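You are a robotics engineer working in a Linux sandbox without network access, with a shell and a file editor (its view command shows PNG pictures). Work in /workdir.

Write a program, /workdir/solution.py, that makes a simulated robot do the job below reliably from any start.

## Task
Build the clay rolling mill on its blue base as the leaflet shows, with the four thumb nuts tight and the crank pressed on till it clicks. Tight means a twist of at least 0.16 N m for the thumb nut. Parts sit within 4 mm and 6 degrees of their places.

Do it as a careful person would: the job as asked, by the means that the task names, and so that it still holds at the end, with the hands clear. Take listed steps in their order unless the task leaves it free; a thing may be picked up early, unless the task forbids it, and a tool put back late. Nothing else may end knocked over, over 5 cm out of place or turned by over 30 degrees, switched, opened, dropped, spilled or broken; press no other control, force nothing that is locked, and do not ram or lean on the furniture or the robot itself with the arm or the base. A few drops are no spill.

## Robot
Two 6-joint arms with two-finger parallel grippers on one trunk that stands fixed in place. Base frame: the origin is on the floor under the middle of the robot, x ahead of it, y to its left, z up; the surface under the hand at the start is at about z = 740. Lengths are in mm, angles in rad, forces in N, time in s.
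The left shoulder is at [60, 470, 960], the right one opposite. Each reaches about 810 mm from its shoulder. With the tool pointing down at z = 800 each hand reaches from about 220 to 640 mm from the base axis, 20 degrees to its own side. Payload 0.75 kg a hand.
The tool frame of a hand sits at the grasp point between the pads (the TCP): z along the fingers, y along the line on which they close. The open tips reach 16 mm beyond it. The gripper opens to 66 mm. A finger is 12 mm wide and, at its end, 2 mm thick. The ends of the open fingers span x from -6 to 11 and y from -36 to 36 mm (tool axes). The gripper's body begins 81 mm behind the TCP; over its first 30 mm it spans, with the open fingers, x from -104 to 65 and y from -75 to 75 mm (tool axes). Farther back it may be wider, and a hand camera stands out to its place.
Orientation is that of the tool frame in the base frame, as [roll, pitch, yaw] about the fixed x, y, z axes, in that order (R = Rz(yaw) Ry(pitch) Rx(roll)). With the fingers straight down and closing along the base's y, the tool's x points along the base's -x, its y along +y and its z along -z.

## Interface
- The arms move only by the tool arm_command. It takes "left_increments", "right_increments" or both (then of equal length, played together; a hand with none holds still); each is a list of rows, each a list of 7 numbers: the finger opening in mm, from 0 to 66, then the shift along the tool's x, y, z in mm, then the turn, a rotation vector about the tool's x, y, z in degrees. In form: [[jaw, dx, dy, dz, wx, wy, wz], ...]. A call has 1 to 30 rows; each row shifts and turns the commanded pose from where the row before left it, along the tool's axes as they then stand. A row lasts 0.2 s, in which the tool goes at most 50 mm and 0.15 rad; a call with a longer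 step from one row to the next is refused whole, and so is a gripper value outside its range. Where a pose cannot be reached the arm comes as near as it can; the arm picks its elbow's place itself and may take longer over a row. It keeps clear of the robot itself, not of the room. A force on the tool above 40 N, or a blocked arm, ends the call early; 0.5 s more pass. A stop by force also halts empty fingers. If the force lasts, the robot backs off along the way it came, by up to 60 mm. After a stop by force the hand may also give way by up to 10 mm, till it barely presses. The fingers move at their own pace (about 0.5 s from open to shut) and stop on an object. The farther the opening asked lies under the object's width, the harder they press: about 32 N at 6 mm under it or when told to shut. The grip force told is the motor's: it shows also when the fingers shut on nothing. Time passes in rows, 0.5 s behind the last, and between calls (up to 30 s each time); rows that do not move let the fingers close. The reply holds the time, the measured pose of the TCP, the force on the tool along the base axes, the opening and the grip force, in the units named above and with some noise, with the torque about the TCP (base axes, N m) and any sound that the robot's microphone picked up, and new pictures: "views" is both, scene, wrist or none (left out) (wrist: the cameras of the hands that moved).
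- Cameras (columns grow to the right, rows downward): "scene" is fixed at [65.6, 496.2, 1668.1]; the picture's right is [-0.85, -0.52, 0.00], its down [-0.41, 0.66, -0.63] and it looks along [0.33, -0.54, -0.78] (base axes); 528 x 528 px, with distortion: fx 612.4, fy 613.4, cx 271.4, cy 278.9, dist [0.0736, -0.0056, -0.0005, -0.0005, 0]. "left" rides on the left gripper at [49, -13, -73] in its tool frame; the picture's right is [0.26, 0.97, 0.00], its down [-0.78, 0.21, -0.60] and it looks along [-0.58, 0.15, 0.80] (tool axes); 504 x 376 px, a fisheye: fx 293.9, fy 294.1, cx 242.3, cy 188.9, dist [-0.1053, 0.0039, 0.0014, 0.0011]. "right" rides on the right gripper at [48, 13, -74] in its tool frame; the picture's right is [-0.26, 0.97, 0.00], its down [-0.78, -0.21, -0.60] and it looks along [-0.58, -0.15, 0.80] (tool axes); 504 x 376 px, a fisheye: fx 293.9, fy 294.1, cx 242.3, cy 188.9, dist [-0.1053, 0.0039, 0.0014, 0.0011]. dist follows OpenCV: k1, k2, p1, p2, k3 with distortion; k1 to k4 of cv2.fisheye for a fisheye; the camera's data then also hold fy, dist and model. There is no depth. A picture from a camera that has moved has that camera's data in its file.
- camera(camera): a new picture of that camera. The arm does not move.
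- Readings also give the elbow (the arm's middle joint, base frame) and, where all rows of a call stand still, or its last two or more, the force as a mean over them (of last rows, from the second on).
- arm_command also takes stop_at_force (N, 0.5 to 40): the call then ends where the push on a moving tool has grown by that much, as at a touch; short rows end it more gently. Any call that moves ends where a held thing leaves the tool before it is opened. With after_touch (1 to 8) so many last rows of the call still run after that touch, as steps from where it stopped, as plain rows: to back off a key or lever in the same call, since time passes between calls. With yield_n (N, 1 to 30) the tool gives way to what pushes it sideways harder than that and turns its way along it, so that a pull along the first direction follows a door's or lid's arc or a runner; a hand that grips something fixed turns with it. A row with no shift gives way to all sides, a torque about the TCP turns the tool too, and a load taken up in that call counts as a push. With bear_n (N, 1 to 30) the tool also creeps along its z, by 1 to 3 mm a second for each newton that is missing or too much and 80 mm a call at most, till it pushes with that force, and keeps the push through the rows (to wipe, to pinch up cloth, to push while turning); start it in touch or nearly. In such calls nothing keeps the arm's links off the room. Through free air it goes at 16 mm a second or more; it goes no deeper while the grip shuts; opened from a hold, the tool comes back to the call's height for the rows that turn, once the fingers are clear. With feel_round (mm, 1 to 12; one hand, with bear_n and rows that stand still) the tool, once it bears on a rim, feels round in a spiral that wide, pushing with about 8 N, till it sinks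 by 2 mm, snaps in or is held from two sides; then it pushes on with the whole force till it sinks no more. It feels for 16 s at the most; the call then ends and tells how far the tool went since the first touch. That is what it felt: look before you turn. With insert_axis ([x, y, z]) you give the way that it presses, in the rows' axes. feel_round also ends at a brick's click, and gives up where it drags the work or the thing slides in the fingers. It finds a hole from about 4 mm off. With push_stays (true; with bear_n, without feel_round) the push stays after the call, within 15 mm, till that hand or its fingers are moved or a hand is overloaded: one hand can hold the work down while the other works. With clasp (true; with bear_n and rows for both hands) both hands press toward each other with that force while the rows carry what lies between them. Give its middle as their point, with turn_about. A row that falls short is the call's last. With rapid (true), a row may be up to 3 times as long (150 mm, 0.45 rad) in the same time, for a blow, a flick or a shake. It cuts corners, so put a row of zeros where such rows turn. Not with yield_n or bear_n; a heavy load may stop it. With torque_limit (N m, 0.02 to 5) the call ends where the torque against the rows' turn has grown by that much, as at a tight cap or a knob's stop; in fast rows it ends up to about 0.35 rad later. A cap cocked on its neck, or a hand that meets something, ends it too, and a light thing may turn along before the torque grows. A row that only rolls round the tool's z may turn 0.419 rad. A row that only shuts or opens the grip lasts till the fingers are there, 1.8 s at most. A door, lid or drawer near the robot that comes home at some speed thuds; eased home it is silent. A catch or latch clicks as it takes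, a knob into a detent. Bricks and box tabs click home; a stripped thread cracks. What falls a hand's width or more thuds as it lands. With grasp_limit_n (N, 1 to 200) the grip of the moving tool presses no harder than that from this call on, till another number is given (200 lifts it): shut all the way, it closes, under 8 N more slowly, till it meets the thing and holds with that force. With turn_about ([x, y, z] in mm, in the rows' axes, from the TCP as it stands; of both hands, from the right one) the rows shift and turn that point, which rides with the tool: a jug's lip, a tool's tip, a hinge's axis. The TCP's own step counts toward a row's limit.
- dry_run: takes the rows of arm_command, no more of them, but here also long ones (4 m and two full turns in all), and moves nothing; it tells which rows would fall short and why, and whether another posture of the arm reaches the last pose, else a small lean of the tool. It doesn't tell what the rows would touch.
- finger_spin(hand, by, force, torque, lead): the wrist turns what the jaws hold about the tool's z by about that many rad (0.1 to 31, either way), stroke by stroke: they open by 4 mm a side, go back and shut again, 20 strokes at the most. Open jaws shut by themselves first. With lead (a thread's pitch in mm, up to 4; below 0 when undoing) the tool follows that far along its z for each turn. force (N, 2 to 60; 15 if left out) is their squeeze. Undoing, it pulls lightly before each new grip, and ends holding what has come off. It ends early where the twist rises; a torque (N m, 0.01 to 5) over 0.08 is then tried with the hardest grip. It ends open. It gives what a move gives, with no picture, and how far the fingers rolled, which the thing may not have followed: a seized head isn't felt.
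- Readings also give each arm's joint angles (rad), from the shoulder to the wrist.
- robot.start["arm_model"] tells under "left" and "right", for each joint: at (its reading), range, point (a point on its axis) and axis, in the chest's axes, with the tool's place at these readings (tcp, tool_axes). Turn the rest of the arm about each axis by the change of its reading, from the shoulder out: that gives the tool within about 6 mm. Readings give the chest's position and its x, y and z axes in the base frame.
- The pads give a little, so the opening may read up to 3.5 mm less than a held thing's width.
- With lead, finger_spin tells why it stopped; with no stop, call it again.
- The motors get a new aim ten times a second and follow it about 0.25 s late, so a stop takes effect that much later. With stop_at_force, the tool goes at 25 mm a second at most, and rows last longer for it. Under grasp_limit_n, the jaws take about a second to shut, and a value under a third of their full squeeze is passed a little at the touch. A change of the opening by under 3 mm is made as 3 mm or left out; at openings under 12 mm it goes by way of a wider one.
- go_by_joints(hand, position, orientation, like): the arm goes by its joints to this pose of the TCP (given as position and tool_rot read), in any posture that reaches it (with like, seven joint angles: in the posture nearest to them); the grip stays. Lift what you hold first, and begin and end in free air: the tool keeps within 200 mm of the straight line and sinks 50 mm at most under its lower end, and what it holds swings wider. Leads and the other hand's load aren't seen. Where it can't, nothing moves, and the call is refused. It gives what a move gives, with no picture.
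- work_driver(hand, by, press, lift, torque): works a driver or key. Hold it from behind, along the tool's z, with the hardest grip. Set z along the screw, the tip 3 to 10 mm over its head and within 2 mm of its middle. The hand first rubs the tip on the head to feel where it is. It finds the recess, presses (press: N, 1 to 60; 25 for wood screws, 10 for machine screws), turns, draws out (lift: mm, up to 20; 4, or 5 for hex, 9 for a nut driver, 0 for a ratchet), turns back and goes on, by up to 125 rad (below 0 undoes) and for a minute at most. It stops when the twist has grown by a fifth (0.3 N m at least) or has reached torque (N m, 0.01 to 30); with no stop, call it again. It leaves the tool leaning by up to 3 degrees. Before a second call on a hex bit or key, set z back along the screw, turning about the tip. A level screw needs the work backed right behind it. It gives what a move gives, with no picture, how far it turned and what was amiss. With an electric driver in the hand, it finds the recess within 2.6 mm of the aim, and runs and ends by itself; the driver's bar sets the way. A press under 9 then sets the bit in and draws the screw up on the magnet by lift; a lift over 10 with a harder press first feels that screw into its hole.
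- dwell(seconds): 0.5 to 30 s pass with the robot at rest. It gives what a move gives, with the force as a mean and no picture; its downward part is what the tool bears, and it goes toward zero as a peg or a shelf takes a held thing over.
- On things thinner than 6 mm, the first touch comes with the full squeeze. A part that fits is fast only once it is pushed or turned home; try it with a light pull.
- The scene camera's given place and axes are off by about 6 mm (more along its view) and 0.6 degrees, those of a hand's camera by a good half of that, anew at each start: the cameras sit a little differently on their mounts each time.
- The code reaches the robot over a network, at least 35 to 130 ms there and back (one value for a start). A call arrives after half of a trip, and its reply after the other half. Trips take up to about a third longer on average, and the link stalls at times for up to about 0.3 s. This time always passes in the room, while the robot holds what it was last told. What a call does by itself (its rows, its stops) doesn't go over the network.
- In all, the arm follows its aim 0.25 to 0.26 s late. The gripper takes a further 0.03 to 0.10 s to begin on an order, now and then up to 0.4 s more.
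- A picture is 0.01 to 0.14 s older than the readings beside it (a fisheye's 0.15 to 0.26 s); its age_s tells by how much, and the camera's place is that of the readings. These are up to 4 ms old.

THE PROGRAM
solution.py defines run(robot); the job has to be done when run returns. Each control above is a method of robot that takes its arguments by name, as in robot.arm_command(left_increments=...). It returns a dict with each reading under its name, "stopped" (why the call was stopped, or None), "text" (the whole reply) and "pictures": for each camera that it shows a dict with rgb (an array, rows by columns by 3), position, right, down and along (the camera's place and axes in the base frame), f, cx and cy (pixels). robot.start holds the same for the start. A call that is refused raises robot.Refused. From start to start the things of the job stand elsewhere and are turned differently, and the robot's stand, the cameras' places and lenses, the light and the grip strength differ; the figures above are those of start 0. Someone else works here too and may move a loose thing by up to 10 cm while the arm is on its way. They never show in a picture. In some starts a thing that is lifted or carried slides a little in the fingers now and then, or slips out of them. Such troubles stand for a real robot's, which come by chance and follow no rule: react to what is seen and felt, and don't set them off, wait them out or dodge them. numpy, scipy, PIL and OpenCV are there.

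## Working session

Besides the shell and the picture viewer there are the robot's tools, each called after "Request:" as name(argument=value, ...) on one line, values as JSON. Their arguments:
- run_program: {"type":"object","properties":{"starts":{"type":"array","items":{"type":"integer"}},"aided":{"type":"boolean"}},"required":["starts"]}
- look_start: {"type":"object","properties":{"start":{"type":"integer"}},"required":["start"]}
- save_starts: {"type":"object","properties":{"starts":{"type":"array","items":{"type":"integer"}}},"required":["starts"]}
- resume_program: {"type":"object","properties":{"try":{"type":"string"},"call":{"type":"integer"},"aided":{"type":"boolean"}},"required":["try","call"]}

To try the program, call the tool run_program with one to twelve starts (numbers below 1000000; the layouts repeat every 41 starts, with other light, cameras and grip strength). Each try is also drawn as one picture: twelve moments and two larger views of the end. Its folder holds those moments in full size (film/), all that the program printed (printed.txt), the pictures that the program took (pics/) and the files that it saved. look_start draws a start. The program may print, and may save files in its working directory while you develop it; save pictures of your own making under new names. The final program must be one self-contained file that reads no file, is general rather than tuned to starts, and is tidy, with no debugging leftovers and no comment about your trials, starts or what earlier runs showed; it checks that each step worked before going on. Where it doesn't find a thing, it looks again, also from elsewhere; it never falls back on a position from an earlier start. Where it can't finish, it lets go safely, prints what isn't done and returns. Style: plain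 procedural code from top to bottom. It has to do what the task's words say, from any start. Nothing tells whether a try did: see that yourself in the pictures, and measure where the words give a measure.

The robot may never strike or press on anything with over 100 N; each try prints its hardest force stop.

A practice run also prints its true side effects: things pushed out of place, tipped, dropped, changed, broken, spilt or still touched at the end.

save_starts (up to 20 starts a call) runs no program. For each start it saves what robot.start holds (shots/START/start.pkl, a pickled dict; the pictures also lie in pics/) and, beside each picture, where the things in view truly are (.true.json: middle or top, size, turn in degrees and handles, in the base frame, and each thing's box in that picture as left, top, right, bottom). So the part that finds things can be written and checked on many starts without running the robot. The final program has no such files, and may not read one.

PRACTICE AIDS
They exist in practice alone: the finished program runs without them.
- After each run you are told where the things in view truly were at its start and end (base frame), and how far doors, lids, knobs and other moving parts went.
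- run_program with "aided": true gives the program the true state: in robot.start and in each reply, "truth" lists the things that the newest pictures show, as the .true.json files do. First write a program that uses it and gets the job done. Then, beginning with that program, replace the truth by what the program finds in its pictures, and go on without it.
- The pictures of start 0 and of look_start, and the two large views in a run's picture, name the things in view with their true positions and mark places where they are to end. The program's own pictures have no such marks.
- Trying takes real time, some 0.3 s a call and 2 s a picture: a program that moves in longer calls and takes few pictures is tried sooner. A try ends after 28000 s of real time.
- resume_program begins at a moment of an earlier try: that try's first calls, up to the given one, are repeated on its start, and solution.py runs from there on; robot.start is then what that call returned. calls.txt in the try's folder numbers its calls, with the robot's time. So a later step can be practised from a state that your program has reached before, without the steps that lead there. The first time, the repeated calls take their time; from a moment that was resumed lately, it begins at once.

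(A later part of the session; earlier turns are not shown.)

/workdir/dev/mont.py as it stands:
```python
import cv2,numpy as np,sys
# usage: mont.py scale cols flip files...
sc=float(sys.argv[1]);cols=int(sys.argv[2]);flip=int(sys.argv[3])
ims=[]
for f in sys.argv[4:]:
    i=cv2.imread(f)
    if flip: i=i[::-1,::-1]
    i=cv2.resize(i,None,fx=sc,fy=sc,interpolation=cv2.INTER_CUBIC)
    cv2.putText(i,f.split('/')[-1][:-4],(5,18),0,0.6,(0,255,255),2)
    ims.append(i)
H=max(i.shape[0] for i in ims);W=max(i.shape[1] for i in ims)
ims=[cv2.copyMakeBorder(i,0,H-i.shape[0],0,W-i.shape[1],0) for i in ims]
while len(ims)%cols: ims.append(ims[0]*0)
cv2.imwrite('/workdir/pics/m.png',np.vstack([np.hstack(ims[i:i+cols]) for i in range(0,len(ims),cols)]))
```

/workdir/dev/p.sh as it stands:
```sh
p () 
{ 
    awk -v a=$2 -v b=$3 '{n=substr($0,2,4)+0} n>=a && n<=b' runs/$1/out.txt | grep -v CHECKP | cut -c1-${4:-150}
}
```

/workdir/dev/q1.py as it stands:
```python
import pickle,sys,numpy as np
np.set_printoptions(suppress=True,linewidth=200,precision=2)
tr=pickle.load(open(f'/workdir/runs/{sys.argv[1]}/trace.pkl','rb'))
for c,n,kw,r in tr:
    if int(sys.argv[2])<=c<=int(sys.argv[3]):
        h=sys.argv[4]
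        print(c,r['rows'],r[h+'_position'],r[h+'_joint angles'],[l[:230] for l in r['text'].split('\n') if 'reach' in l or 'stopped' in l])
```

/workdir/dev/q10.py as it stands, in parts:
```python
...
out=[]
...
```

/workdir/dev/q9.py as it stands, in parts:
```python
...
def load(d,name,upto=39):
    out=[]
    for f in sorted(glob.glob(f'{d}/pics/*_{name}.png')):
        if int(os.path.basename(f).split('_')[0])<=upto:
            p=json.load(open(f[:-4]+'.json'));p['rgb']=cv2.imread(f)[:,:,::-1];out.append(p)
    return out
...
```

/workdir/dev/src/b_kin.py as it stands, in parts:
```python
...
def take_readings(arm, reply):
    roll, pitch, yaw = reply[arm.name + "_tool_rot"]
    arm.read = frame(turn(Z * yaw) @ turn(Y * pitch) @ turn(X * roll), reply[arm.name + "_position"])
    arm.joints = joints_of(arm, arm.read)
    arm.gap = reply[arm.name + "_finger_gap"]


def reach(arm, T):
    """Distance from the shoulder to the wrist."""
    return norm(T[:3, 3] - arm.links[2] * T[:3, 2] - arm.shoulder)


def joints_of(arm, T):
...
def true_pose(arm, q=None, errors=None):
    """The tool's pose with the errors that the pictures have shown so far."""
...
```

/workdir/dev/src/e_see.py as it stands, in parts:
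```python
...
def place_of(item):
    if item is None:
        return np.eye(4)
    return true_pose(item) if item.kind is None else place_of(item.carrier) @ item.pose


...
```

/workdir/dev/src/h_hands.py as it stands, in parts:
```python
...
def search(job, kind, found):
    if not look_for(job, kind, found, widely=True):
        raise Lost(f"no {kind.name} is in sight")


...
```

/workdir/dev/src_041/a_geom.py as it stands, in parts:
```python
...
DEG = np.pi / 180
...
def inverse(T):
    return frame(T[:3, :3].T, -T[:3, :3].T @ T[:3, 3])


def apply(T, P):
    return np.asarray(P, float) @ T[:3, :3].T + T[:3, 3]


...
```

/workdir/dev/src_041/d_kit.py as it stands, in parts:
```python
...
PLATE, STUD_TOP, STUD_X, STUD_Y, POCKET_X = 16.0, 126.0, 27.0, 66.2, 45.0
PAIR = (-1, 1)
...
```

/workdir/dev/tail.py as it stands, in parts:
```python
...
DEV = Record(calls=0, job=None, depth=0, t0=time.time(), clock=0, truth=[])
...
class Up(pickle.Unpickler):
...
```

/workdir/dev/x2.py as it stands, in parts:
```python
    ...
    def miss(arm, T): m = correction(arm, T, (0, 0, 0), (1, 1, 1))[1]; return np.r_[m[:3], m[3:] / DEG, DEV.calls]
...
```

```bash
cd /workdir && for r in 036 041 042; do echo $r; grep -h "SEATED thumb" runs/${r}_start*/out.txt | sed 's/.*\[//; s/\]//' | awk '{printf "%s ", $3} END {print ""}'; done; . dev/p.sh; p 042_start15 536 584 130 | grep -v "roll\|grip\|settle" | head -50
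```

```text
036
-0.1 0.7 0.6 1.7 2.2 1.2 1.2 0.5 1.6 1.2 0.4 2.3 1.7 0.4 -0.1 0.9 2. 1. 0.8 1.2 -0.2 0.5 1.7 1.6 0.5 1.2 1.8 1.3 1. 1. 0.4 1.2 
041
0.7 0.4 2.7 1.7 1.7 1. 0.2 1.1 1.9 1.7 0.3 0.9 0.9 1.4 1.3 1.3 3. 3.3 1. 1.7 0.7 1.4 
042
2.6 1.1 2.2 3.2 4. 2. 0.2 0.5 0.1 3.2 3.7 2.1 2.8 1.3 3.5 1.2 1.3 0. 1.1 3.2 
[ 541]         look l gap37.3 dri119:0.9/1.0/s0.4 fee159:1.0/1.0/s2.1 fee169:1.0/1.0/s1.5 spa113:0.6/0.9/s1.6 cap123:0.8/1.0/s2.0 
[ 547]         look l gap36.7 
[ 553]       look l gap37.0 
[ 555]       look l gap65.9 
[ 557]       look l gap65.9 
[ 557]       FORGET thumb nut#121@[411.  38. 853.]
[ 557]       TROUBLE the thumb nut does not sit in its place
[ 557] fill_seat seat:thumb nut[ 27.   66.2 113. ]
[ 557]   examine  [ 456.2 -250.4  749.3]
[ 560]     look r gap65.9 cra184:1.0/0.9/s1.1 thu167:1.0/1.0/s1.4
[ 562]     look r gap65.9 thu166:0.9/1.0/s2.3
[ 564]     look r gap65.9 thu166:1.0/1.0/s1.7 thu167:1.0/0.9/s1.2
[ 564]     FALLEN thumb nut [ 456. -250.  749.] None [(3.8, 10, 0), (2.3, 6, 0), (1.5, 0, 0), (1.4, 6, 0)]
[ 564]   take thumb nut#115@[361. 137. 740.] way(left c2.6 lean0 at[ 0.   0.  20.5] jaw39)
[ 567]       refit base [ 14.2 -25.7   0.    0.    0.   -8.3] 0.82
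[ 567]     look l gap38.9 bas105:1.0/0.8/s5.0 thu115:0.9/0.9/s0.6
[ 569]     look l gap38.9 thu115:1.0/1.0/s0.8
[ 576]     look l gap24.8 thu115:0.9/1.0/s0.8 HELD  [ 0.2  0.1 19.8]
[ 576]     fit_part left seat:thumb nut[ 27.   66.2 113. ]
[ 576]       TROUBLE the thumb nut cannot be fitted as it is held
[ 576] set_down left [360.6 137.5 740.1]
[ 578]   look l gap24.8 thu115:1.0/1.0/s1.6 HELD  [ 0.5  0.2 19.6]
[ 580]   feed [360.9 137.1 759.7] miss [-0.6  1.3 -0.4] [ 0.2 -0.3  0.3] F [ 3.4 -4.2 12.1]
[ 583]   look l gap34.8 thu115:0.8/1.0/s1.0 spa113:0.9/1.0/s0.6
[ 583] fill_seat seat:thumb nut[ 27.   66.2 113. ]
[ 583]   TROUBLE no hand reaches the place of the thumb nut
[ 583] fill_seat seat:thumb nut[ 27.   66.2 113. ]
[ 583]   TROUBLE no hand reaches the place of the thumb nut
[ 583] fill_seat seat:thumb nut[ 27.   66.2 113. ]
[ 583]   TROUBLE no hand reaches the place of the thumb nut
[ 583] fill_seat seat:thumb nut[ 27.   66.2 113. ]
[ 583]   TROUBLE no hand reaches the place of the thumb nut
[ 583] fill_seat seat:thumb nut[ 27.   66.2 113. ]
[ 583]   TROUBLE no hand reaches the place of the thumb nut
[ 583] fill_seat seat:thumb nut[ 27.   66.2 113. ]
[ 583]   TROUBLE no hand reaches the place of the thumb nut
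[ 583] fill_seat seat:thumb nut[ 27.   66.2 113. ]
[ 583]   TROUBLE no hand reaches the place of the thumb nut
[ 583] fill_seat seat:thumb nut[ 27.   66.2 113. ]
[ 583]   TROUBLE no hand reaches the place of the thumb nut
[ 583] fill_seat seat:thumb nut[ 27.   66.2 113. ]
[ 583]   TROUBLE no hand reaches the place of the thumb nut
[ 583] fill_seat seat:thumb nut[ 27.   66.2 113. ]
[ 583]   TROUBLE no hand reaches the place of the thumb nut
[ 583] fill_seat seat:thumb nut[ 27.   66.2 113. ]
[ 583]   TROUBLE no hand reaches the place of the thumb nut
[ 583] fill_seat seat:thumb nut[ 27.   66.2 113. ]
[ 583]   TROUBLE no hand reaches the place of the thumb nut
[ 583] clear_hands
[ 584] END clock 911 real 832
```

```bash
cd /workdir && . dev/p.sh; p 042_start18 262 316 190 | head -50
```

```text
[ 262]         grip l 38 gap 38.1 force 0.0
[ 265]       look l gap38.1 bas48:1.0/0.9/s1.2 idl63:1.0/0.9/s4.3 bea53:1.0/1.0/s1.2 bea76:0.9/1.0/s2.3
[ 265]   SEATED idle roller seen True [-1.   2.3  0.7  0.6 -0.   0.1]
[ 265] fill_seat seat:feed board[45.  0.  8.]
[ 265]   take feed board#58@[ 590. -127.  740.] way(right c3.7 lean20 at[  0.  -25.   65.5] jaw66)
[ 268]     look r gap66.0 fee58:1.0/1.0/s1.8 fee59:1.0/1.0/s1.1 thu78:1.0/1.0/s0.9
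[ 270]     look r gap66.0 fee58:1.0/0.9/s2.6 fee59:1.0/1.0/s2.1
[ 274]     settle [-1.2 -1.9 -2. ] [-2.   2.2 -0.2] F [21.6 12.5 -4.6]
[ 281]     settle [ 0.2 -0.7  1.4] [-1.5  1.5 -0.2] F [-17.2 -12.2   2.6]
[ 282]     grip r 0 gap 51.0 force 32.9
[ 284]     look r gap51.0 fee59:1.0/1.0/s2.0 fee58:1.0/0.9/s1.2 HELD  [ 0.5 -0.5 68.3]
[ 284]     fit_part right seat:feed board[45.  0.  8.]
[ 286]       look r gap51.0 bas48:0.7/0.9/s1.5 idl63:0.9/0.8/s1.7 fee58:1.0/1.0/s2.4 bea76:1.0/0.9/s2.5 HELD  [ 1.  -0.7 68.3]
[ 292]       settle [-0.9  0.   1. ] [-2.   1.6  0.4] F [ 1.9  1.8 -4.2]
[ 293]       look r gap51.0 bas48:0.8/0.9/s1.3 idl63:0.9/0.9/s1.9 fee58:1.0/0.9/s2.0 bea76:1.0/0.9/s1.7 HELD  [ 0.2 -0.7 68. ]
[ 301]       settle [-1.6 -0.1 -0.6] [-2.3  1.1  0.4] F [-10.6 -14.2   1.3]
[ 302]       feed [370.6   9.5 819.4] miss [0.5 1.2 0.6] [-2.1  1.8 -0.1] F [ -8.8 -14.4  17. ]
[ 303]       feed [365.7  14.7 817.9] miss [-3.2  4.6  1.8] [-2.1  2.3 -0.7] F [ -8.2 -16.1  17.2]
[ 304]       feed [369.4  11.9 813.8] miss [-0.9  2.   3.2] [-2.3  1.4  0. ] F [ -7.8 -11.6  14.8]
[ 305]       feed [374.3   8.5 811. ] miss [1.  0.4 2.5] [-2.4  1.2  0.3] F [ -9.4 -11.4  16.8]
[ 306]       look r gap51.0 bas48:0.8/1.0/s1.2 idl63:0.6/0.9/s0.6 fee58:1.0/0.9/s3.8 bea76:1.0/1.0/s0.9 HELD  [ 1.6 -0.7 67.2]
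[ 306]       lower_part right seat:feed board[45.  0.  8.] 0
[ 307]         grip r 58 gap 58.1 force 0.0
[ 310]       look r gap58.3 bas48:0.8/0.9/s1.4 thu78:1.0/1.0/s1.3 bea76:0.9/1.0/s2.6
[ 310]       refit feed board [-1.1 -1.   0.5 -0.   8.2 -0.1] 0.98
[ 313]       look l gap66.0 bas48:0.8/1.0/s1.2 idl63:0.7/0.6/s3.1
[ 313]       refit feed board [-7.6 -1.1  6.9 -0.7 17.7  0.1] 0.98
[ 315]       look l gap66.0 bas48:0.8/0.9/s2.7 idl63:0.6/0.6/s2.2 bea53:1.0/1.0/s1.7
[ 315]       refit feed board [-7.5  0.8  6.8  1.2 17.9 -0.2] 0.99
[ 315]       TROUBLE the feed board does not sit in its place
[ 315] fill_seat seat:feed board[45.  0.  8.]
[ 315]   TROUBLE no hand gets hold of the feed board
[ 315] fill_seat seat:feed board[45.  0.  8.]
[ 315]   TROUBLE no hand gets hold of the feed board
[ 315] fill_seat seat:feed board[45.  0.  8.]
[ 315]   TROUBLE no hand gets hold of the feed board
[ 315] fill_seat seat:feed board[45.  0.  8.]
[ 315]   TROUBLE no hand gets hold of the feed board
[ 315] fill_seat seat:feed board[45.  0.  8.]
[ 315]   TROUBLE no hand gets hold of the feed board
[ 315] fill_seat seat:feed board[45.  0.  8.]
[ 315]   TROUBLE no hand gets hold of the feed board
[ 315] fill_seat seat:feed board[45.  0.  8.]
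[ 315]   TROUBLE no hand gets hold of the feed board
[ 315] fill_seat seat:feed board[45.  0.  8.]
[ 315]   TROUBLE no hand gets hold of the feed board
[ 315] fill_seat seat:feed board[45.  0.  8.]
[ 315]   TROUBLE no hand gets hold of the feed board
[ 315] fill_seat seat:feed board[45.  0.  8.]
[ 315]   TROUBLE no hand gets hold of the feed board
```

```bash
cd /workdir && cat dev/q3.py | head -30; python3 dev/q3.py 042_start18 right 268 306 | head -44 | cut -c1-200
```

```text
import pickle,sys,numpy as np,glob,collections
np.set_printoptions(suppress=True,linewidth=200,precision=1)
tr=pickle.load(open(f'/workdir/runs/{sys.argv[1]}/trace.pkl','rb'))
h=sys.argv[2];k=h=='right'
for c,n,kw,r in tr:
    if h+'_increments' in r['rows'] and r['cmd']:
        d=np.array(r[h+'_position'])-r['cmd'][k][0][:3,3]
        t=[l[l.find('row'):][:130] for l in r['text'].split('\n') if 'reach' in l or 'stopped' in l]
        if t or int(sys.argv[3])<=c<=int(sys.argv[4]): print(c,r['rows'][h+'_increments'],np.array(r[h+'_position']),d,t)
218 1 [334.4 -27.9 796.9] [ 2.2 14.3 26.7] ["row 1 (row 1: the arm can't take that pose from this posture; short by 0.0 mm and 0.052 rad)"]
268 1 [ 541.7 -154.7  831.3] [ -1.1 -12.2 -20.2] []
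269 4 [ 551.6 -148.5  797.4] [ -5.2 -13.3 -23.8] []
270 1 [ 552.  -148.3  797.7] [ -4.8 -13.1 -23.5] []
271 2 [ 558.8 -146.9  816. ] [-10.6 -17.  -53. ] []
272 1 [ 562.3 -144.6  826.7] [ -8.6 -19.  -52.7] []
273 1 [ 564.  -143.1  829.9] [ -6.9 -19.  -50.7] []
274 1 [ 563.8 -141.1  831.5] [ -4.6 -16.3 -46.1] []
275 7 [ 560.3 -143.   780.6] [ -5.3 -12.  -23.6] []
276 1 [ 569.1 -144.7  799.2] [ -9.6 -18.3 -50.9] []
277 1 [ 570.9 -140.3  805.8] [ -7.4 -20.  -50.6] []
278 1 [ 570.7 -138.5  807.7] [ -7.  -19.3 -48.7] []
279 1 [ 570.8 -138.3  808.1] [ -6.9 -19.1 -48.3] []
280 1 [ 570.8 -137.5  808.3] [ -2.5 -12.9 -20.4] []
281 1 [ 570.2 -138.4  804.7] [ -3.  -12.6 -23.2] []
282 1 [ 570.3 -138.6  804.2] [ -2.9 -12.8 -23.7] []
283 5 [ 561.6 -144.9  806.1] [ -9.2 -17.2 -51.4] []
284 1 [ 561.8 -144.7  806.6] [ -9.  -17.  -50.9] []
285 17 [369.9   2.1 822.3] [ -0.7 -12.9 -18.5] []
286 1 [369.8   2.6 821.8] [ -0.8 -12.4 -19. ] []
287 5 [369.5   3.  821.7] [ -4.3 -17.4 -34.9] []
288 1 [371.1   4.6 824. ] [ -8.  -18.2 -39.4] []
289 1 [373.8   7.  827.3] [ -7.7 -17.9 -39.7] []
290 1 [374.2   7.4 827.9] [ -6.7 -17.  -39.2] []
291 1 [374.4   7.5 828.2] [ -6.3 -16.7 -38.7] []
292 1 [374.7   7.5 828.4] [ -4.3 -17.3 -38.4] []
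293 1 [374.6   7.6 828.6] [ -4.4 -17.2 -38.2] []
294 1 [373.9   7.2 821.2] [ -2.5 -14.  -20.8] []
295 1 [373.2   7.9 821.6] [ -7.  -15.7 -45.7] []
296 1 [374.1   8.4 827.2] [ -7.5 -14.8 -45.3] []
297 1 [374.5   6.5 826. ] [ -6.6 -14.7 -44.2] []
298 1 [374.    6.3 826.1] [ -6.7 -17.7 -46.7] []
299 1 [374.5   7.7 826.5] [ -4.4 -13.9 -23.5] []
300 1 [375.8   7.1 826.7] [ -4.6 -13.5 -23.3] []
301 1 [375.9   7.2 826.5] [ -2.4 -14.8 -23.5] []
302 6 [375.3   8.4 820.4] [ 6.4 -5.5  4.9] []
303 7 [374.1  10.  817.7] [10.1 -8.9  3.7] []
304 9 [375.9  10.  812.4] [ 6.5 -5.5  2.2] []
305 9 [379.3   8.3 810.6] [ 4.9 -4.   2.9] []
306 1 [379.3   8.4 810.6] [ 4.9 -3.9  2.9] []
307 1 [381.8   7.9 811.5] [ 7.4 -4.4  3.8] ["row 1 (row 1: the arm can't take that pose from this posture; short by 0.0 mm and 0.07 rad)"]
```

```bash
cd /workdir && python3 dev/q3.py 042_start18 right 186 226 | head -50 | cut -c1-150;  . dev/p.sh; p 042_start18 205 220 200 | head -24
```

```text
186 1 [333.5 -28.3 911.1] [ 0.1 -1.4  2.8] []
187 2 [333.2 -25.9 899.6] [1.2 0.9 7.5] []
188 1 [333.1 -26.4 897.1] [1.5 1.1 5.8] []
189 1 [332.6 -26.2 897.1] [ -0.   -0.6 -15.8] []
190 1 [332.8 -26.  900.7] [ -1.5   0.2 -16.5] []
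191 1 [333.2 -26.1 901. ] [ -1.1   0.8 -15.6] []
192 1 [333.  -27.  901.5] [ -1.    0.4 -14.3] []
193 1 [333.  -27.  901.5] [ -1.    0.4 -14.3] []
194 1 [332.9 -27.3 901.1] [1.4 1.4 7.1] []
195 1 [332.3 -27.6 896.2] [1.3 1.3 6.2] []
196 1 [332.2 -27.4 898.7] [ -1.   -2.5 -14.9] []
197 1 [332.3 -27.3 899. ] [ -1.2  -2.9 -15.3] []
198 1 [332.3 -26.7 899.3] [ -1.5  -2.8 -15.7] []
199 1 [332.5 -26.3 899.6] [ -2.7  -1.6 -15.4] []
200 1 [332.6 -26.2 899.9] [ -2.9  -1.3 -15.1] []
201 1 [333.3 -25.9 900.1] [ -1.7   0.7 -12.9] []
202 9 [333.8 -26.1 881.6] [-1.3  3.4  8. ] []
203 6 [333.7 -27.8 852.6] [-1.2  3.4  8.7] []
204 1 [333.7 -27.9 852.4] [0.4 2.7 8.8] []
205 1 [333.4 -27.9 851.5] [0.5 2.5 7.9] []
206 6 [333.9 -26.9 820.9] [1.2 3.4 6.7] []
207 6 [334.4 -26.5 796.4] [ 1.7  4.1 11.9] []
208 1 [334.5 -26.4 796.4] [ 2.9  6.2 15.9] []
209 1 [334.5 -26.4 796.4] [ 4.   8.2 19.9] []
210 5 [333.9 -28.  805.7] [ -2.4   0.4 -14.7] []
211 5 [334.6 -27.7 796.2] [-0.2  6.2 17.6] []
212 1 [334.7 -27.6 796.2] [ 1.3  8.6 21.8] []
213 1 [334.7 -27.6 796.2] [ 2.7 11.1 25.9] []
214 5 [334.2 -28.3 805.4] [ -3.2   2.5 -14.9] []
215 5 [334.6 -27.9 796.7] [-0.1  7.5 18.1] []
216 1 [334.7 -27.9 796.7] [ 1.2 10.9 22.3] []
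217 1 [334.7 -27.9 796.7] [ 2.5 14.3 26.5] []
218 1 [334.4 -27.9 796.9] [ 2.2 14.3 26.7] ["row 1 (row 1: the arm can't take that pose from this posture; short by 0.0 mm and 0.052 rad)"]
219 5 [329.6 -34.9 799.6] [ -0.7  -8.7 -37.7] []
220 4 [327.9 -37.1 814.3] [ -1.5  -9.6 -36.2] []
221 1 [327.8 -37.2 814.5] [ -1.6  -9.7 -36. ] []
222 9 [301.2 -39.1 920.3] [ -3.4 -15.7 -22.6] []
223 1 [301.3 -38.9 920.5] [ -3.3 -15.5 -22.4] []
224 16 [ 224.2 -405.9  975.3] [ -2.5 -12.4 -27.8] []
307 1 [381.8   7.9 811.5] [ 7.4 -4.4  3.8] ["row 1 (row 1: the arm can't take that pose from this posture; short by 0.0 mm and 0.07 rad)"]
[ 205]         feed [331.5 -29.2 853.2] miss [-0.4 -0.1 -0.3] [-0.   0.2 -0.1] F [-0.7 -3.   3.3]
[ 206]         feed [331.5 -29.2 823.2] miss [-0.7 -1.1  0.5] [ 0.1  0.  -0.2] F [1.5 2.3 4.7]
[ 209]         feed [331.5 -29.2 793.2] miss [-1.1 -1.7 -4.8] [-0.2  0.3 -0.3] F [ 1.1  1.  17.4]
[ 213]         feed [331.5 -31.  787.2] miss [ -1.3  -2.3 -10.6] [-0.6  0.2 -0.1] F [ 2.4  5.9 24.1]
[ 217]         feed [331.4 -32.5 787.2] miss [ -1.3  -3.5 -11. ] [-1.   0.5 -0.2] F [ 5.1 13.5 22.7]
[ 218]         grip r 26 gap 26.4 force 0.0
```

```bash
cd /workdir && cat > dev/q4.py <<'E'
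import pickle,sys,numpy as np
sys.path.insert(0,'/workdir');from solution import *
np.set_printoptions(suppress=True,linewidth=200,precision=3)
st=pickle.load(open('/workdir/shots/0/start.pkl','rb')) if os.path.exists('/workdir/shots/0/start.pkl') else None
tr=pickle.load(open(f'/workdir/runs/{sys.argv[1]}/trace.pkl','rb'))
h=sys.argv[2];k=h=='right'
import glob
DEV.robot=None
job=Up(open(sorted(glob.glob(f'/workdir/runs/{sys.argv[1]}/ck_*.pkl'))[0],'rb')).load();arm=job.arms[k]
for c,n,kw,r in tr:
    if h+'_increments' in r['rows'] and r['cmd'] and int(sys.argv[3])<=c<=int(sys.argv[4]):
        take_readings(arm,r)
        print(c,'read',arm.joints,'cmd-read deg',((joints_of(arm,r['cmd'][k][0])-arm.joints)/DEG).round(1),np.array(r[h+'_contact_force']))
E
python3 dev/q4.py 042_start18 right 205 222;  python3 dev/q4.py 042_start18 right 300 308; python3 - <<'E'
import pickle
tr=pickle.load(open('/workdir/runs/042_start18/trace.pkl','rb'))
for c,n,kw,r in tr:
    if c in(218,): print(r['text'][:900])
import glob
st=pickle.load(open(glob.glob('/workdir/shots/*/start.pkl')[0],'rb'));print(st['arm_model']['right']['range'])
E
```

```text
205 read [ 1.063  0.827  1.149 -0.137  1.076  1.144] cmd-read deg [-0.1  0.6  0.5 -0.1 -0.5 -0. ] [-0.7 -3.   3.3]
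206 read [ 1.063  0.879  1.165 -0.142  1.012  1.154] cmd-read deg [-0.   0.2  1.  -0.2 -0.8  0.2] [1.5 2.3 4.7]
207 read [ 1.064  0.919  1.183 -0.152  0.949  1.166] cmd-read deg [-0.1  0.9  0.8 -0.1 -0.9  0.4] [ 1.5  3.8 12.3]
208 read [ 1.064  0.919  1.183 -0.152  0.948  1.165] cmd-read deg [-0.   1.3  1.  -0.1 -0.9  0.6] [ 4.1  8.5 16.1]
209 read [ 1.063  0.919  1.182 -0.151  0.949  1.166] cmd-read deg [-0.   1.6  1.2 -0.2 -0.9  0.8] [ 1.1  1.  17.4]
210 read [ 1.062  0.898  1.188 -0.145  0.964  1.161] cmd-read deg [-0.3 -2.   0.7  0.1  0.  -0.2] [10.6 20.5 -6.4]
211 read [ 1.061  0.915  1.192 -0.148  0.941  1.167] cmd-read deg [-0.3  1.5  0.9 -0.4 -1.4  0.4] [-1.1 -0.2 19. ]
212 read [ 1.061  0.915  1.191 -0.148  0.942  1.167] cmd-read deg [-0.3  1.8  1.2 -0.4 -1.5  0.4] [-1.3 -0.6 22.8]
213 read [ 1.061  0.914  1.193 -0.147  0.939  1.167] cmd-read deg [-0.2  2.2  1.4 -0.5 -1.3  0.4] [ 2.4  5.9 24.1]
214 read [ 1.061  0.894  1.196 -0.147  0.954  1.166] cmd-read deg [-0.4 -2.1  0.8 -0.2  0.3 -0.5] [  7.8  16.6 -10.7]
215 read [ 1.061  0.908  1.203 -0.151  0.927  1.169] cmd-read deg [-0.4  1.7  0.7 -0.3 -0.8  0.3] [-7.1 -7.3 15.1]
216 read [ 1.061  0.907  1.205 -0.15   0.924  1.167] cmd-read deg [-0.4  2.   1.  -0.4 -0.7  0.4] [-5.3 -5.5 19. ]
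217 read [ 1.061  0.907  1.205 -0.15   0.924  1.169] cmd-read deg [-0.5  2.2  1.4 -0.4 -0.7  0.3] [ 5.1 13.5 22.7]
218 read [ 1.061  0.907  1.206 -0.15   0.924  1.17 ] cmd-read deg [-0.5  2.3  1.4 -0.4 -0.7  0.2] [0.6 2.3 1.1]
219 read [ 1.06   0.857  1.295 -0.151  0.847  1.177] cmd-read deg [ 0.5 -2.1 -4.5  0.6  7.1 -1. ] [ 16.1  29.  -14.1]
220 read [ 1.058  0.797  1.355 -0.146  0.797  1.173] cmd-read deg [ 0.4 -1.7 -4.9  0.7  7.1 -1.5] [ 12.9  25.3 -13.3]
221 read [ 1.058  0.797  1.355 -0.146  0.797  1.173] cmd-read deg [ 0.4 -1.7 -5.   0.7  7.1 -1.5] [ 13.5  24.9 -12.5]
222 read [1.014 0.735 1.066 0.119 1.362 0.963] cmd-read deg [ 0.5  3.1 -9.7  0.2  7.3  1.2] [-11.8 -17.7  -3.3]
300 read [ 0.933  0.874  1.209  0.244  0.682 -0.77 ] cmd-read deg [ 0.6  0.5 -6.  -2.   5.6  3.1] [-11.  -13.6   1.7]
301 read [ 0.933  0.875  1.209  0.244  0.681 -0.77 ] cmd-read deg [ 0.8  0.4 -6.  -2.   5.6  3.1] [-10.6 -14.2   1.3]
302 read [ 0.939  0.886  1.211  0.233  0.664 -0.772] cmd-read deg [ 1.   2.4 -4.6 -2.   5.9  2.6] [ -8.8 -14.4  17. ]
303 read [ 0.944  0.891  1.213  0.226  0.652 -0.775] cmd-read deg [ 1.4  2.5 -5.2 -2.   6.5  3.8] [ -8.2 -16.1  17.2]
304 read [ 0.924  0.91   1.199  0.308  0.668 -0.827] cmd-read deg [ 1.   2.1 -4.5 -2.6  5.9  3.1] [ -7.8 -11.6  14.8]
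305 read [ 0.895  0.923  1.189  0.406  0.691 -0.906] cmd-read deg [ 0.8  2.1 -4.5 -3.2  5.7  3.4] [ -9.4 -11.4  16.8]
306 read [ 0.895  0.924  1.188  0.407  0.691 -0.907] cmd-read deg [ 0.8  2.1 -4.5 -3.2  5.7  3.5] [ -9.1 -10.9  16.6]
307 read [ 0.89   0.923  1.188  0.41   0.687 -0.907] cmd-read deg [ 1.   2.1 -4.5 -3.4  5.9  3.5] [-1.9 -1.6 -0.7]
308 read [ 0.885  0.86   1.294  0.431  0.619 -0.953] cmd-read deg [ 0.3 -1.8 -4.4 -2.8  6.7  3.4] [17.  18.7 -5.4]
clock: 353.5
left_position: [227.8, 408.8, 978.6]
left_tool_rot: [-3.089, 0.075, 3.128]
left_contact_force: [1.8, -0.6, -0.9]
left_mean force: [1.82, -0.92, -0.55]
left_torque: [0.01, -0.04, 0.01]
left_finger_gap: 26.4
left_finger_force: 0.2
left_joint angles: [0.318, -0.646, 0.0, 2.412, 0.028, 1.29, 0.295]
left_elbow: [-67.0, 511.9, 1235.0]
right_position: [334.4, -27.9, 796.9]
right_tool_rot: [3.1, 0.157, 3.114]
right_contact_force: [0.6, 2.3, 1.1]
right_mean force: [0.15, 0.94, 0.28]
right_torque: [0.05, -0.13, 0.04]
right_finger_gap: 26.4
right_finger_force: 0.0
right_joint angles: [1.061, 0.71, 0.0, 1.401, -0.148, 0.925, 1.168]
right_elbow: [177.9, -260.2, 1148.0]
right hand out of reach, approached as far as the arm can: row 1 (row 1: the arm can't take that pose from this posture; short by 0.0 mm and 0.052 rad)
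right joints allow a turn about the tool's z of: [1.745, -4.189]
chest
[[-3.05433, 3.05433], [-1.81514, 1.22173], [0.0, 0.0], [0.03491, 3.10669], [-3.05433, 3.05433], [-1.8326, 2.19911], [-3.05433, 3.05433]]
```

```bash
cd /workdir && cat > dev/q5.py <<'E'
import pickle,sys,numpy as np,glob,re
np.set_printoptions(suppress=True,linewidth=200,precision=0)
for d in sorted(glob.glob(f'/workdir/runs/{sys.argv[1]}_start*')):
    try: tr=pickle.load(open(d+'/trace.pkl','rb'))
    except Exception: continue
    n=0
    for i,(c,nm,kw,r) in enumerate(tr):
        for k,h in enumerate(('left','right')):
            if h+' hand out of reach' in r['text'] and r['cmd']:
                t=re.search(h+r' hand out of reach.*',r['text']).group(0)
                off=lambda r:np.array(r[h+'_position'])-r['cmd'][k][0][:3,3]
                nxt=[off(x[3]) for x in tr[i+1:] if x[3]['rows'].get(h+'_increments',0)>7][:3]
                n+=1
                if n<4: print(d[-11:],c,h[0],r['rows'],'gap',tr[i-1][3][h+'_finger_gap'],r[h+'_finger_gap'],off(r),t[t.find('(row'):][-75:],nxt)
E
for r in 035 036 041 042; do python3 dev/q5.py $r | sed 's/array//g; s/_increments//; s/from this posture//' | cut -c1-250; done
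```

```text
036_start10 551 r {'right': 17} gap 25.3 39.3 [ 3. -3. 31.] (row 16: the arm would meet the robot's body; short by 14.0 mm and 0.0 rad) [([ 4., -3., 56.]), ([ -5.,  21., 164.]), ([-16.,  12., 135.])]
036_start10 567 r {'right': 24} gap 24.8 24.7 [ 4. -3. 56.] (row 22: the arm would meet the robot's body; short by 4.0 mm and 0.0 rad) [([ -5.,  21., 164.]), ([-16.,  12., 135.]), ([-14., 555., 151.])]
036_start10 569 r {'right': 1} gap 24.7 24.7 [ 2.  4. 90.] row 1: the arm would meet the robot's body; short by 36.0 mm and 0.035 rad) [([ -5.,  21., 164.]), ([-16.,  12., 135.]), ([-14., 555., 151.])]
041_start15 230 r {'right': 1} gap 19.4 26.5 [ 1. 14. 23.]  arm can't take that pose ; short by 0.0 mm and 0.052 rad) [([ 141.,  298., -144.]), ([ 3.,  2., -3.]), ([-0.,  2., -1.])]
041_start18 157 l {'left': 1} gap 19.4 26.4 [  3. -14.  26.]  arm can't take that pose ; short by 0.0 mm and 0.052 rad) [([  87., -288., -147.]), ([ 2., -1., -5.])]
/041_start3 143 l {'left': 1} gap 19.4 26.2 [  1. -18.  22.]  arm can't take that pose ; short by 0.0 mm and 0.052 rad) [([ -2.,  15., -21.]), ([  0.,  15., -14.]), ([  2.,  15., -16.])]
042_start15 214 r {'right': 1} gap 19.2 26.2 [ 4. 16. 26.] e arm can't take that pose ; short by 0.0 mm and 0.07 rad) [([ 134.,  301., -165.]), ([ 2.,  3., -3.]), ([-1.,  2., -2.])]
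042_start18 171 l {'left': 1} gap 19.4 26.4 [  1. -14.  26.]  arm can't take that pose ; short by 0.0 mm and 0.052 rad) [([  1.,  14., -27.]), ([  0.,  12., -21.]), ([ -1.,  14., -20.])]
042_start18 218 r {'right': 1} gap 19.4 26.4 [ 2. 14. 27.]  arm can't take that pose ; short by 0.0 mm and 0.052 rad) [([ -3., -16., -23.]), ([ -3., -12., -28.]), ([ -1., -12., -19.])]
042_start18 262 l {'left': 1} gap 31.0 38.1 [4. 6. 1.]  arm can't take that pose ; short by 0.0 mm and 0.052 rad) [([ -6.,   9., -28.]), ([ -5.,   9., -19.]), ([ -7.,   9., -24.])]
042_start24 229 r {'right': 1} gap 19.4 26.5 [-2. 15. 26.]  arm can't take that pose ; short by 0.0 mm and 0.052 rad) [([ 104.,  358., -167.]), ([ 3.,  1., -3.]), ([  3.,   1., 110.])]
042_start25 169 l {'left': 1} gap 19.3 26.3 [  5. -15.  27.] e arm can't take that pose ; short by 0.0 mm and 0.07 rad) [([ -7.,  15., -22.]), ([ -5.,  12., -28.]), ([ -7.,  10., -22.])]
042_start25 208 r {'right': 1} gap 19.4 26.4 [ 3. 15. 26.]  arm can't take that pose ; short by 0.0 mm and 0.052 rad) [([  83.,  300., -143.]), ([ 1.,  4., -3.]), ([-2.,  1., -1.])]
042_start25 858 l {'left': 1} gap 39.0 39.0 [68.  9. 17.] (row 1: the arm would meet the robot's body; short by 3.0 mm and 0.0 rad) [([  0., -23., -44.]), ([  0., -23., -44.]), ([  0., -23., -44.])]
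042_start28 154 l {'left': 1} gap 19.4 26.4 [  2. -17.  29.]  arm can't take that pose ; short by 0.0 mm and 0.052 rad) [([ 140., -303., -166.]), ([ 2., -2., -4.]), ([ 2., -1., -0.])]
042_start29 174 r {'right': 1} gap 19.4 26.4 [ 6. 16. 28.] e arm can't take that pose ; short by 0.0 mm and 0.07 rad) [([ 100.,  329., -173.]), ([ 1.,  3., -2.]), ([2., 2., 2.])]
042_start30 148 l {'left': 1} gap 19.2 26.2 [  4. -20.  31.] e arm can't take that pose ; short by 0.0 mm and 0.07 rad) [([  85., -342., -154.]), ([ 0., -2., -2.]), ([1., 1., 0.])]
042_start32 293 r {'right': 1} gap 19.2 26.3 [ 5. 11. 20.]  arm can't take that pose ; short by 0.0 mm and 0.052 rad) [([ 116.,  283., -161.]), ([ 2.,  2., -7.]), ([2., 3., 2.])]
```

```bash
cd /workdir && cat > dev/q6.py <<'E'
import pickle,sys,numpy as np,glob,re
sys.path.insert(0,'/workdir');from solution import *
DEV.robot=None
for d in sorted(sum([glob.glob(f'/workdir/runs/{r}_start*') for r in sys.argv[1:]],[])):
    L=open(d+'/out.txt').read().split('\n');tr={c:r for c,n,kw,r in pickle.load(open(d+'/trace.pkl','rb'))}
    for i,l in enumerate(L):
        m=re.search(r'\[ *(\d+)\] +lower_part (\w+) seat:bearing',l)
        if not m: continue
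        j=next((j for j in range(i,len(L)) if ' grip ' in L[j]),None)
        if j is None: continue
        k=max(k for k in range(i,j) if ' feed ' in L[k] or k==i)
        if k==i: continue
        c=int(L[k][1:5]);miss=re.search(r'miss \[(.*?)\]',L[k]).group(1).split()
        s=min((int(f[-8:-4]) for f in glob.glob(d+'/s[0-9]*.pkl') if int(f[-8:-4])>c),default=None)
        job=Up(open(f'{d}/s{s:04d}.pkl','rb')).load()[0];arm=job.arms[m.group(2)=='right'];take_readings(arm,tr[c])
        T=true_pose(arm);P=apply(inverse(T)@place_of(job.base),[(a*STUD_X,b*STUD_Y,STUD_TOP) for a in PAIR for b in PAIR])
        P=P[np.argsort(abs(P[:,1]))[:2]];P=P[np.argsort(P[:,0])]
        print(d[-11:],c,arm.name[0],'miss',miss[2],'tcp z',round(T[2,3]),'lean',round(np.arcsin(T[2,0])/DEG),P[0].round(),P[1].round())
E
python3 dev/q6.py 041 042 | sort -k5,5g
```

```text
041_start19 225 r miss -12.6 tcp z 800 lean -11 [-37.   1. -61.] [ 16.   0. -71.]
042_start26 228 r miss -12.3 tcp z 799 lean -11 [-38.   2. -61.] [ 15.   1. -71.]
042_start32 243 l miss -12.3 tcp z 799 lean -11 [-38.  -2. -61.] [ 15.  -2. -71.]
042_start19 219 r miss -12.2 tcp z 799 lean -10 [-38.  -0. -61.] [ 15.   0. -71.]
041_start23 175 l miss -12.1 tcp z 799 lean -11 [-39.  -2. -61.] [ 14.  -2. -72.]
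041_start17 182 r miss -11.7 tcp z 798 lean -10 [-38.   3. -62.] [ 15.   3. -72.]
041_start19 188 l miss -11.7 tcp z 800 lean -12 [-40.  -2. -60.] [ 13.  -2. -71.]
042_start28 153 l miss -11.7 tcp z 799 lean -11 [-38.  -3. -61.] [ 15.  -2. -71.]
042_start15 179 l miss -11.5 tcp z 798 lean -11 [-37.  -2. -62.] [ 16.  -2. -72.]
042_start18 170 l miss -11.5 tcp z 798 lean -10 [-38.  -3. -62.] [ 15.  -2. -72.]
041_start15 189 l miss -11.4 tcp z 799 lean -11 [-38.  -2. -61.] [ 15.  -1. -72.]
041_start20 167 r miss -11.4 tcp z 798 lean -10 [-37.   1. -62.] [ 16.   1. -72.]
042_start25 207 r miss -11.4 tcp z 798 lean -11 [-38.   2. -62.] [ 15.   2. -72.]
042_start31 161 l miss -11.4 tcp z 798 lean -11 [-39.  -1. -62.] [ 14.  -2. -72.]
042_start25 168 l miss -11.3 tcp z 798 lean -10 [-37.  -3. -62.] [ 16.  -3. -72.]
041_start17 143 l miss -11.2 tcp z 798 lean -10 [-37.  -1. -62.] [ 16.  -2. -72.]
042_start26 187 l miss -11.2 tcp z 798 lean -11 [-37.  -2. -62.] [ 16.  -2. -72.]
042_start31 203 r miss -11.2 tcp z 799 lean -11 [-39.   2. -61.] [ 14.   2. -71.]
042_start15 213 r miss -11. tcp z 798 lean -11 [-38.   1. -62.] [ 15.   1. -72.]
042_start18 217 r miss -11. tcp z 798 lean -10 [-36.   2. -63.] [ 17.   2. -72.]
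042_start24 187 l miss -10.8 tcp z 798 lean -10 [-37.  -2. -63.] [ 16.  -2. -73.]
042_start28 200 r miss -10.8 tcp z 798 lean -10 [-38.   2. -62.] [ 16.   2. -72.]
042_start29 129 l miss -10.8 tcp z 798 lean -10 [-39.  -1. -62.] [ 14.  -1. -72.]
/041_start3 191 r miss -10.6 tcp z 798 lean -11 [-40.   2. -61.] [ 13.   2. -71.]
041_start18 156 l miss -10.6 tcp z 798 lean -11 [-38.  -3. -62.] [ 15.  -3. -72.]
042_start29 173 r miss -10.6 tcp z 798 lean -10 [-36.   2. -62.] [ 17.   2. -72.]
042_start30 147 l miss -10.4 tcp z 798 lean -11 [-39.  -1. -62.] [ 14.  -1. -72.]
041_start20 119 l miss -10.2 tcp z 799 lean -11 [-39.   0. -61.] [ 14.   0. -72.]
042_start30 195 r miss -10.1 tcp z 798 lean 10 [-14.   0. -71.] [ 39.  -0. -62.]
041_start10 199 r miss -9.8 tcp z 798 lean 10 [-15.   1. -72.] [ 38.   1. -63.]
042_start19 173 l miss -9.7 tcp z 800 lean -11 [-38.  -4. -60.] [ 15.  -4. -71.]
042_start24 228 r miss -8.8 tcp z 799 lean -10 [-39.   2. -61.] [ 14.   2. -71.]
041_start10 153 l miss -8.6 tcp z 798 lean -11 [-39.  -2. -62.] [ 14.  -2. -72.]
042_start27 218 r miss -8.2 tcp z 798 lean 9 [-17.   2. -72.] [ 36.   2. -64.]
041_start15 229 r miss -7.4 tcp z 798 lean -11 [-39.   2. -62.] [ 14.   3. -72.]
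/041_start3 142 l miss -6.5 tcp z 797 lean 9 [-15.  -1. -72.] [ 38.  -1. -63.]
042_start32 292 r miss -5.4 tcp z 796 lean -20 [-50.   2. -57.] [  1.   2. -76.]
042_start27 176 l miss -1.3 tcp z 793 lean -20 [-52.  -0. -59.] [ -1.  -0. -78.]
041_start23 203 r miss -0.4 tcp z 794 lean -1 [-28.   1. -71.] [ 26.   1. -72.]
```

```bash
cd /workdir && . dev/p.sh; p 042_start15 534 553 110 | head -24; python3 dev/q1.py 042_start15 541 546 left | cut -c1-170; python3 dev/mont.py 0.55 2 0 runs/042_start15/v0541.jpg runs/042_start15/v0547.jpg runs/042_start15/v0555.jpg runs/042_start15/v0557.jpg
```

```text
[ 534]         roll True -159.4 tz -0.01
[ 535]         look l gap37.0 dri119:0.9/1.0/s1.1 fee159:1.0/1.0/s2.4 fee169:1.0/1.0/s1.7 spa113:0.6/1.0/s1.6 
[ 536]         settle [ 0.4 -0.2 -0.5] [ 0.  -0.2  0.3] F [ 19.1 -22.8  -0.3]
[ 537]         grip l 0 gap 24.6 force 32.4
[ 538]         roll True 159.8 tz 0.03
[ 539]         grip l 37 gap 37.3 force 0.0
[ 540]         roll True -159.4 tz 0.02
[ 541]         look l gap37.3 dri119:0.9/1.0/s0.4 fee159:1.0/1.0/s2.1 fee169:1.0/1.0/s1.5 spa113:0.6/0.9/s1.6 
[ 542]         settle [ 0.4  0.3 -2.1] [ 0.5  0.2 -0.2] F [ 4.  -4.1  6.3]
[ 543]         grip l 0 gap 24.6 force 32.6
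[ 544]         roll True 159.9 tz 0.03
[ 545]         grip l 37 gap 36.7 force 0.1
[ 546]         roll True -159.6 tz -0.09
[ 547]         look l gap36.7 
[ 549]         settle [-0.2  0.5 -0.7] [0.1 0.4 0. ] F [ 0.4  0.  -7.8]
[ 550]         grip l 0 gap 0.0 force 25.8
[ 551]         grip l 37 gap 37.0 force 0.0
[ 553]       look l gap37.0 
541 {'left_increments': 1} [409.9, 41.6, 873.0] [0.881, 0.819, 0.0, 0.916, 0.01, 1.419, 2.787] []
542 {'left_increments': 1} [410.5, 42.6, 871.8] [0.88, 0.817, 0.0, 0.922, 0.012, 1.414, 2.789] []
543 {'left_increments': 1} [410.9, 42.9, 871.1] [0.88, 0.824, 0.0, 0.913, 0.01, 1.422, 2.791] []
544 {'left_increments': 14} [410.9, 42.9, 870.0] [0.88, 0.829, 0.0, 0.908, 0.012, 1.428, -2.793] []
545 {'left_increments': 1} [411.5, 43.1, 868.5] [0.88, 0.831, 0.0, 0.908, 0.007, 1.428, -2.805] []
546 {'left_increments': 15} [408.3, 45.1, 863.9] [0.88, 0.833, 0.0, 0.922, 0.01, 1.426, 2.784] []
```

View /workdir/pics/m.png

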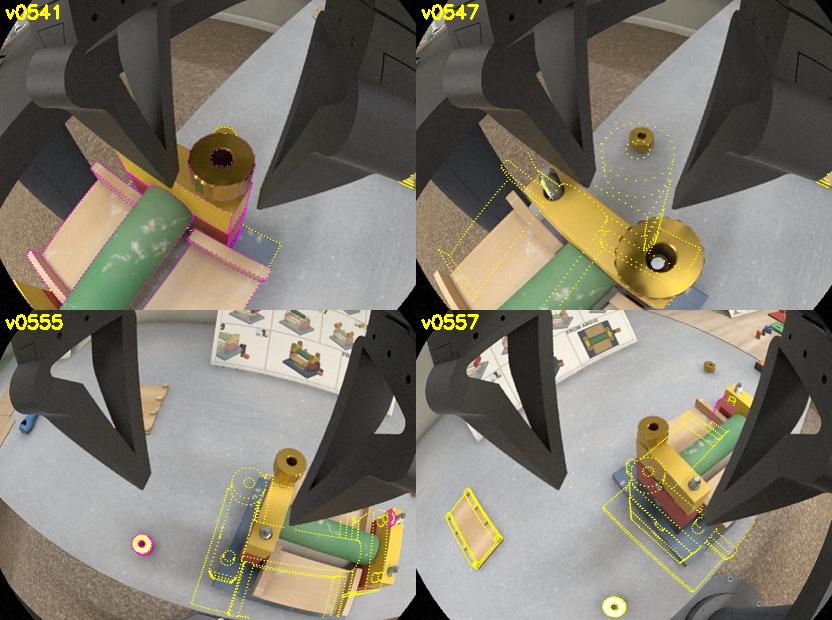

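```bash
cd /workdir && cat > dev/q7.py <<'E'
import pickle,sys,numpy as np,glob,re
np.set_printoptions(suppress=True,linewidth=200,precision=1)
for run in sys.argv[1:]:
  rows=[]
  for d in sorted(glob.glob(f'/workdir/runs/{run}_start*')):
    L=open(d+'/out.txt').read().split('\n');tr={c:r for c,n,kw,r in pickle.load(open(d+'/trace.pkl','rb'))}
    for i,l in enumerate(L):
        m=re.search(r'\[ *(\d+)\] +grip (\w) 37 ',l)
        if m and 'roll True -15' in L[i+1]+L[i+1].replace('-16','-15') and 'roll True 1' in L[i-1]:
            c=int(m.group(1));h={'l':'left','r':'right'}[m.group(2)];k=h=='right'
            z=[tr[c+j][h+'_position'][2] for j in (-3,-2,-1,0,1)]
            rows.append([*np.diff(z),z[0]-tr[c-3]['cmd'][k][0][2,3]])
  rows=np.array(rows);print(run,len(rows),'close, stroke, open, back, read-cmd');print(np.percentile(rows,[0,1,5,50,95,100],axis=0))
  tot=rows[:,:4].sum(1);print('total',np.percentile(tot,[0,1,5,50,95,100]))
  for lo,hi in((-30,-8),(-8,0),(0,4),(4,7),(7,30)):
    m=(rows[:,4]>=lo)&(rows[:,4]<hi)
    if m.any(): print(lo,hi,m.sum(),np.percentile(tot[m],[0,10,50,90,100]))
E
python3 dev/q7.py 041 042
```

```text
041 161 close, stroke, open, back, read-cmd
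[[ -9.   -2.8  -1.8  -4.6 -25.2]
 [ -8.6  -2.3  -1.5  -2.8 -24. ]
 [ -7.6  -1.8  -0.5  -2.2 -19.4]
 [  0.   -0.8   0.   -0.2   2.1]
 [  1.1   0.1   0.7   2.6   8.8]
 [  2.9   1.3   3.1   4.7  10.5]]
total [-12.6 -11.5 -10.4  -1.3   4.1   6.1]
-30 -8 42 [-12.6 -10.4   2.9   5.1   6.1]
-8 0 19 [-4.2 -3.  -1.  -0.1  0.4]
0 4 43 [-10.5  -4.1  -0.9   0.1   0.4]
4 7 33 [-11.7  -9.6  -2.   -1.   -0.7]
7 30 24 [-7.6 -5.  -3.5 -2.6 -1.9]
042 153 close, stroke, open, back, read-cmd
[[-10.6  -2.9  -3.1  -5.2 -26.3]
 [ -9.8  -2.6  -2.3  -4.6 -25.3]
 [ -8.4  -1.7  -1.1  -2.9 -18.4]
 [ -0.1  -0.9   0.   -0.2   0. ]
 [  0.3   0.    0.9   1.8   9.6]
 [  1.2   0.8   3.1   4.   11.9]]
total [-15.3 -14.2 -11.7  -1.4   2.8   4.6]
-30 -8 46 [-13.2 -11.6   0.9   3.3   4.6]
-8 0 23 [-11.3 -10.6  -0.5   0.5   0.7]
0 4 37 [-15.3 -10.9  -0.8   0.2   0.4]
4 7 15 [-9.5 -7.3 -2.3 -1.4 -1.1]
7 30 32 [-10.7  -8.2  -4.1  -2.3  -1.5]
```

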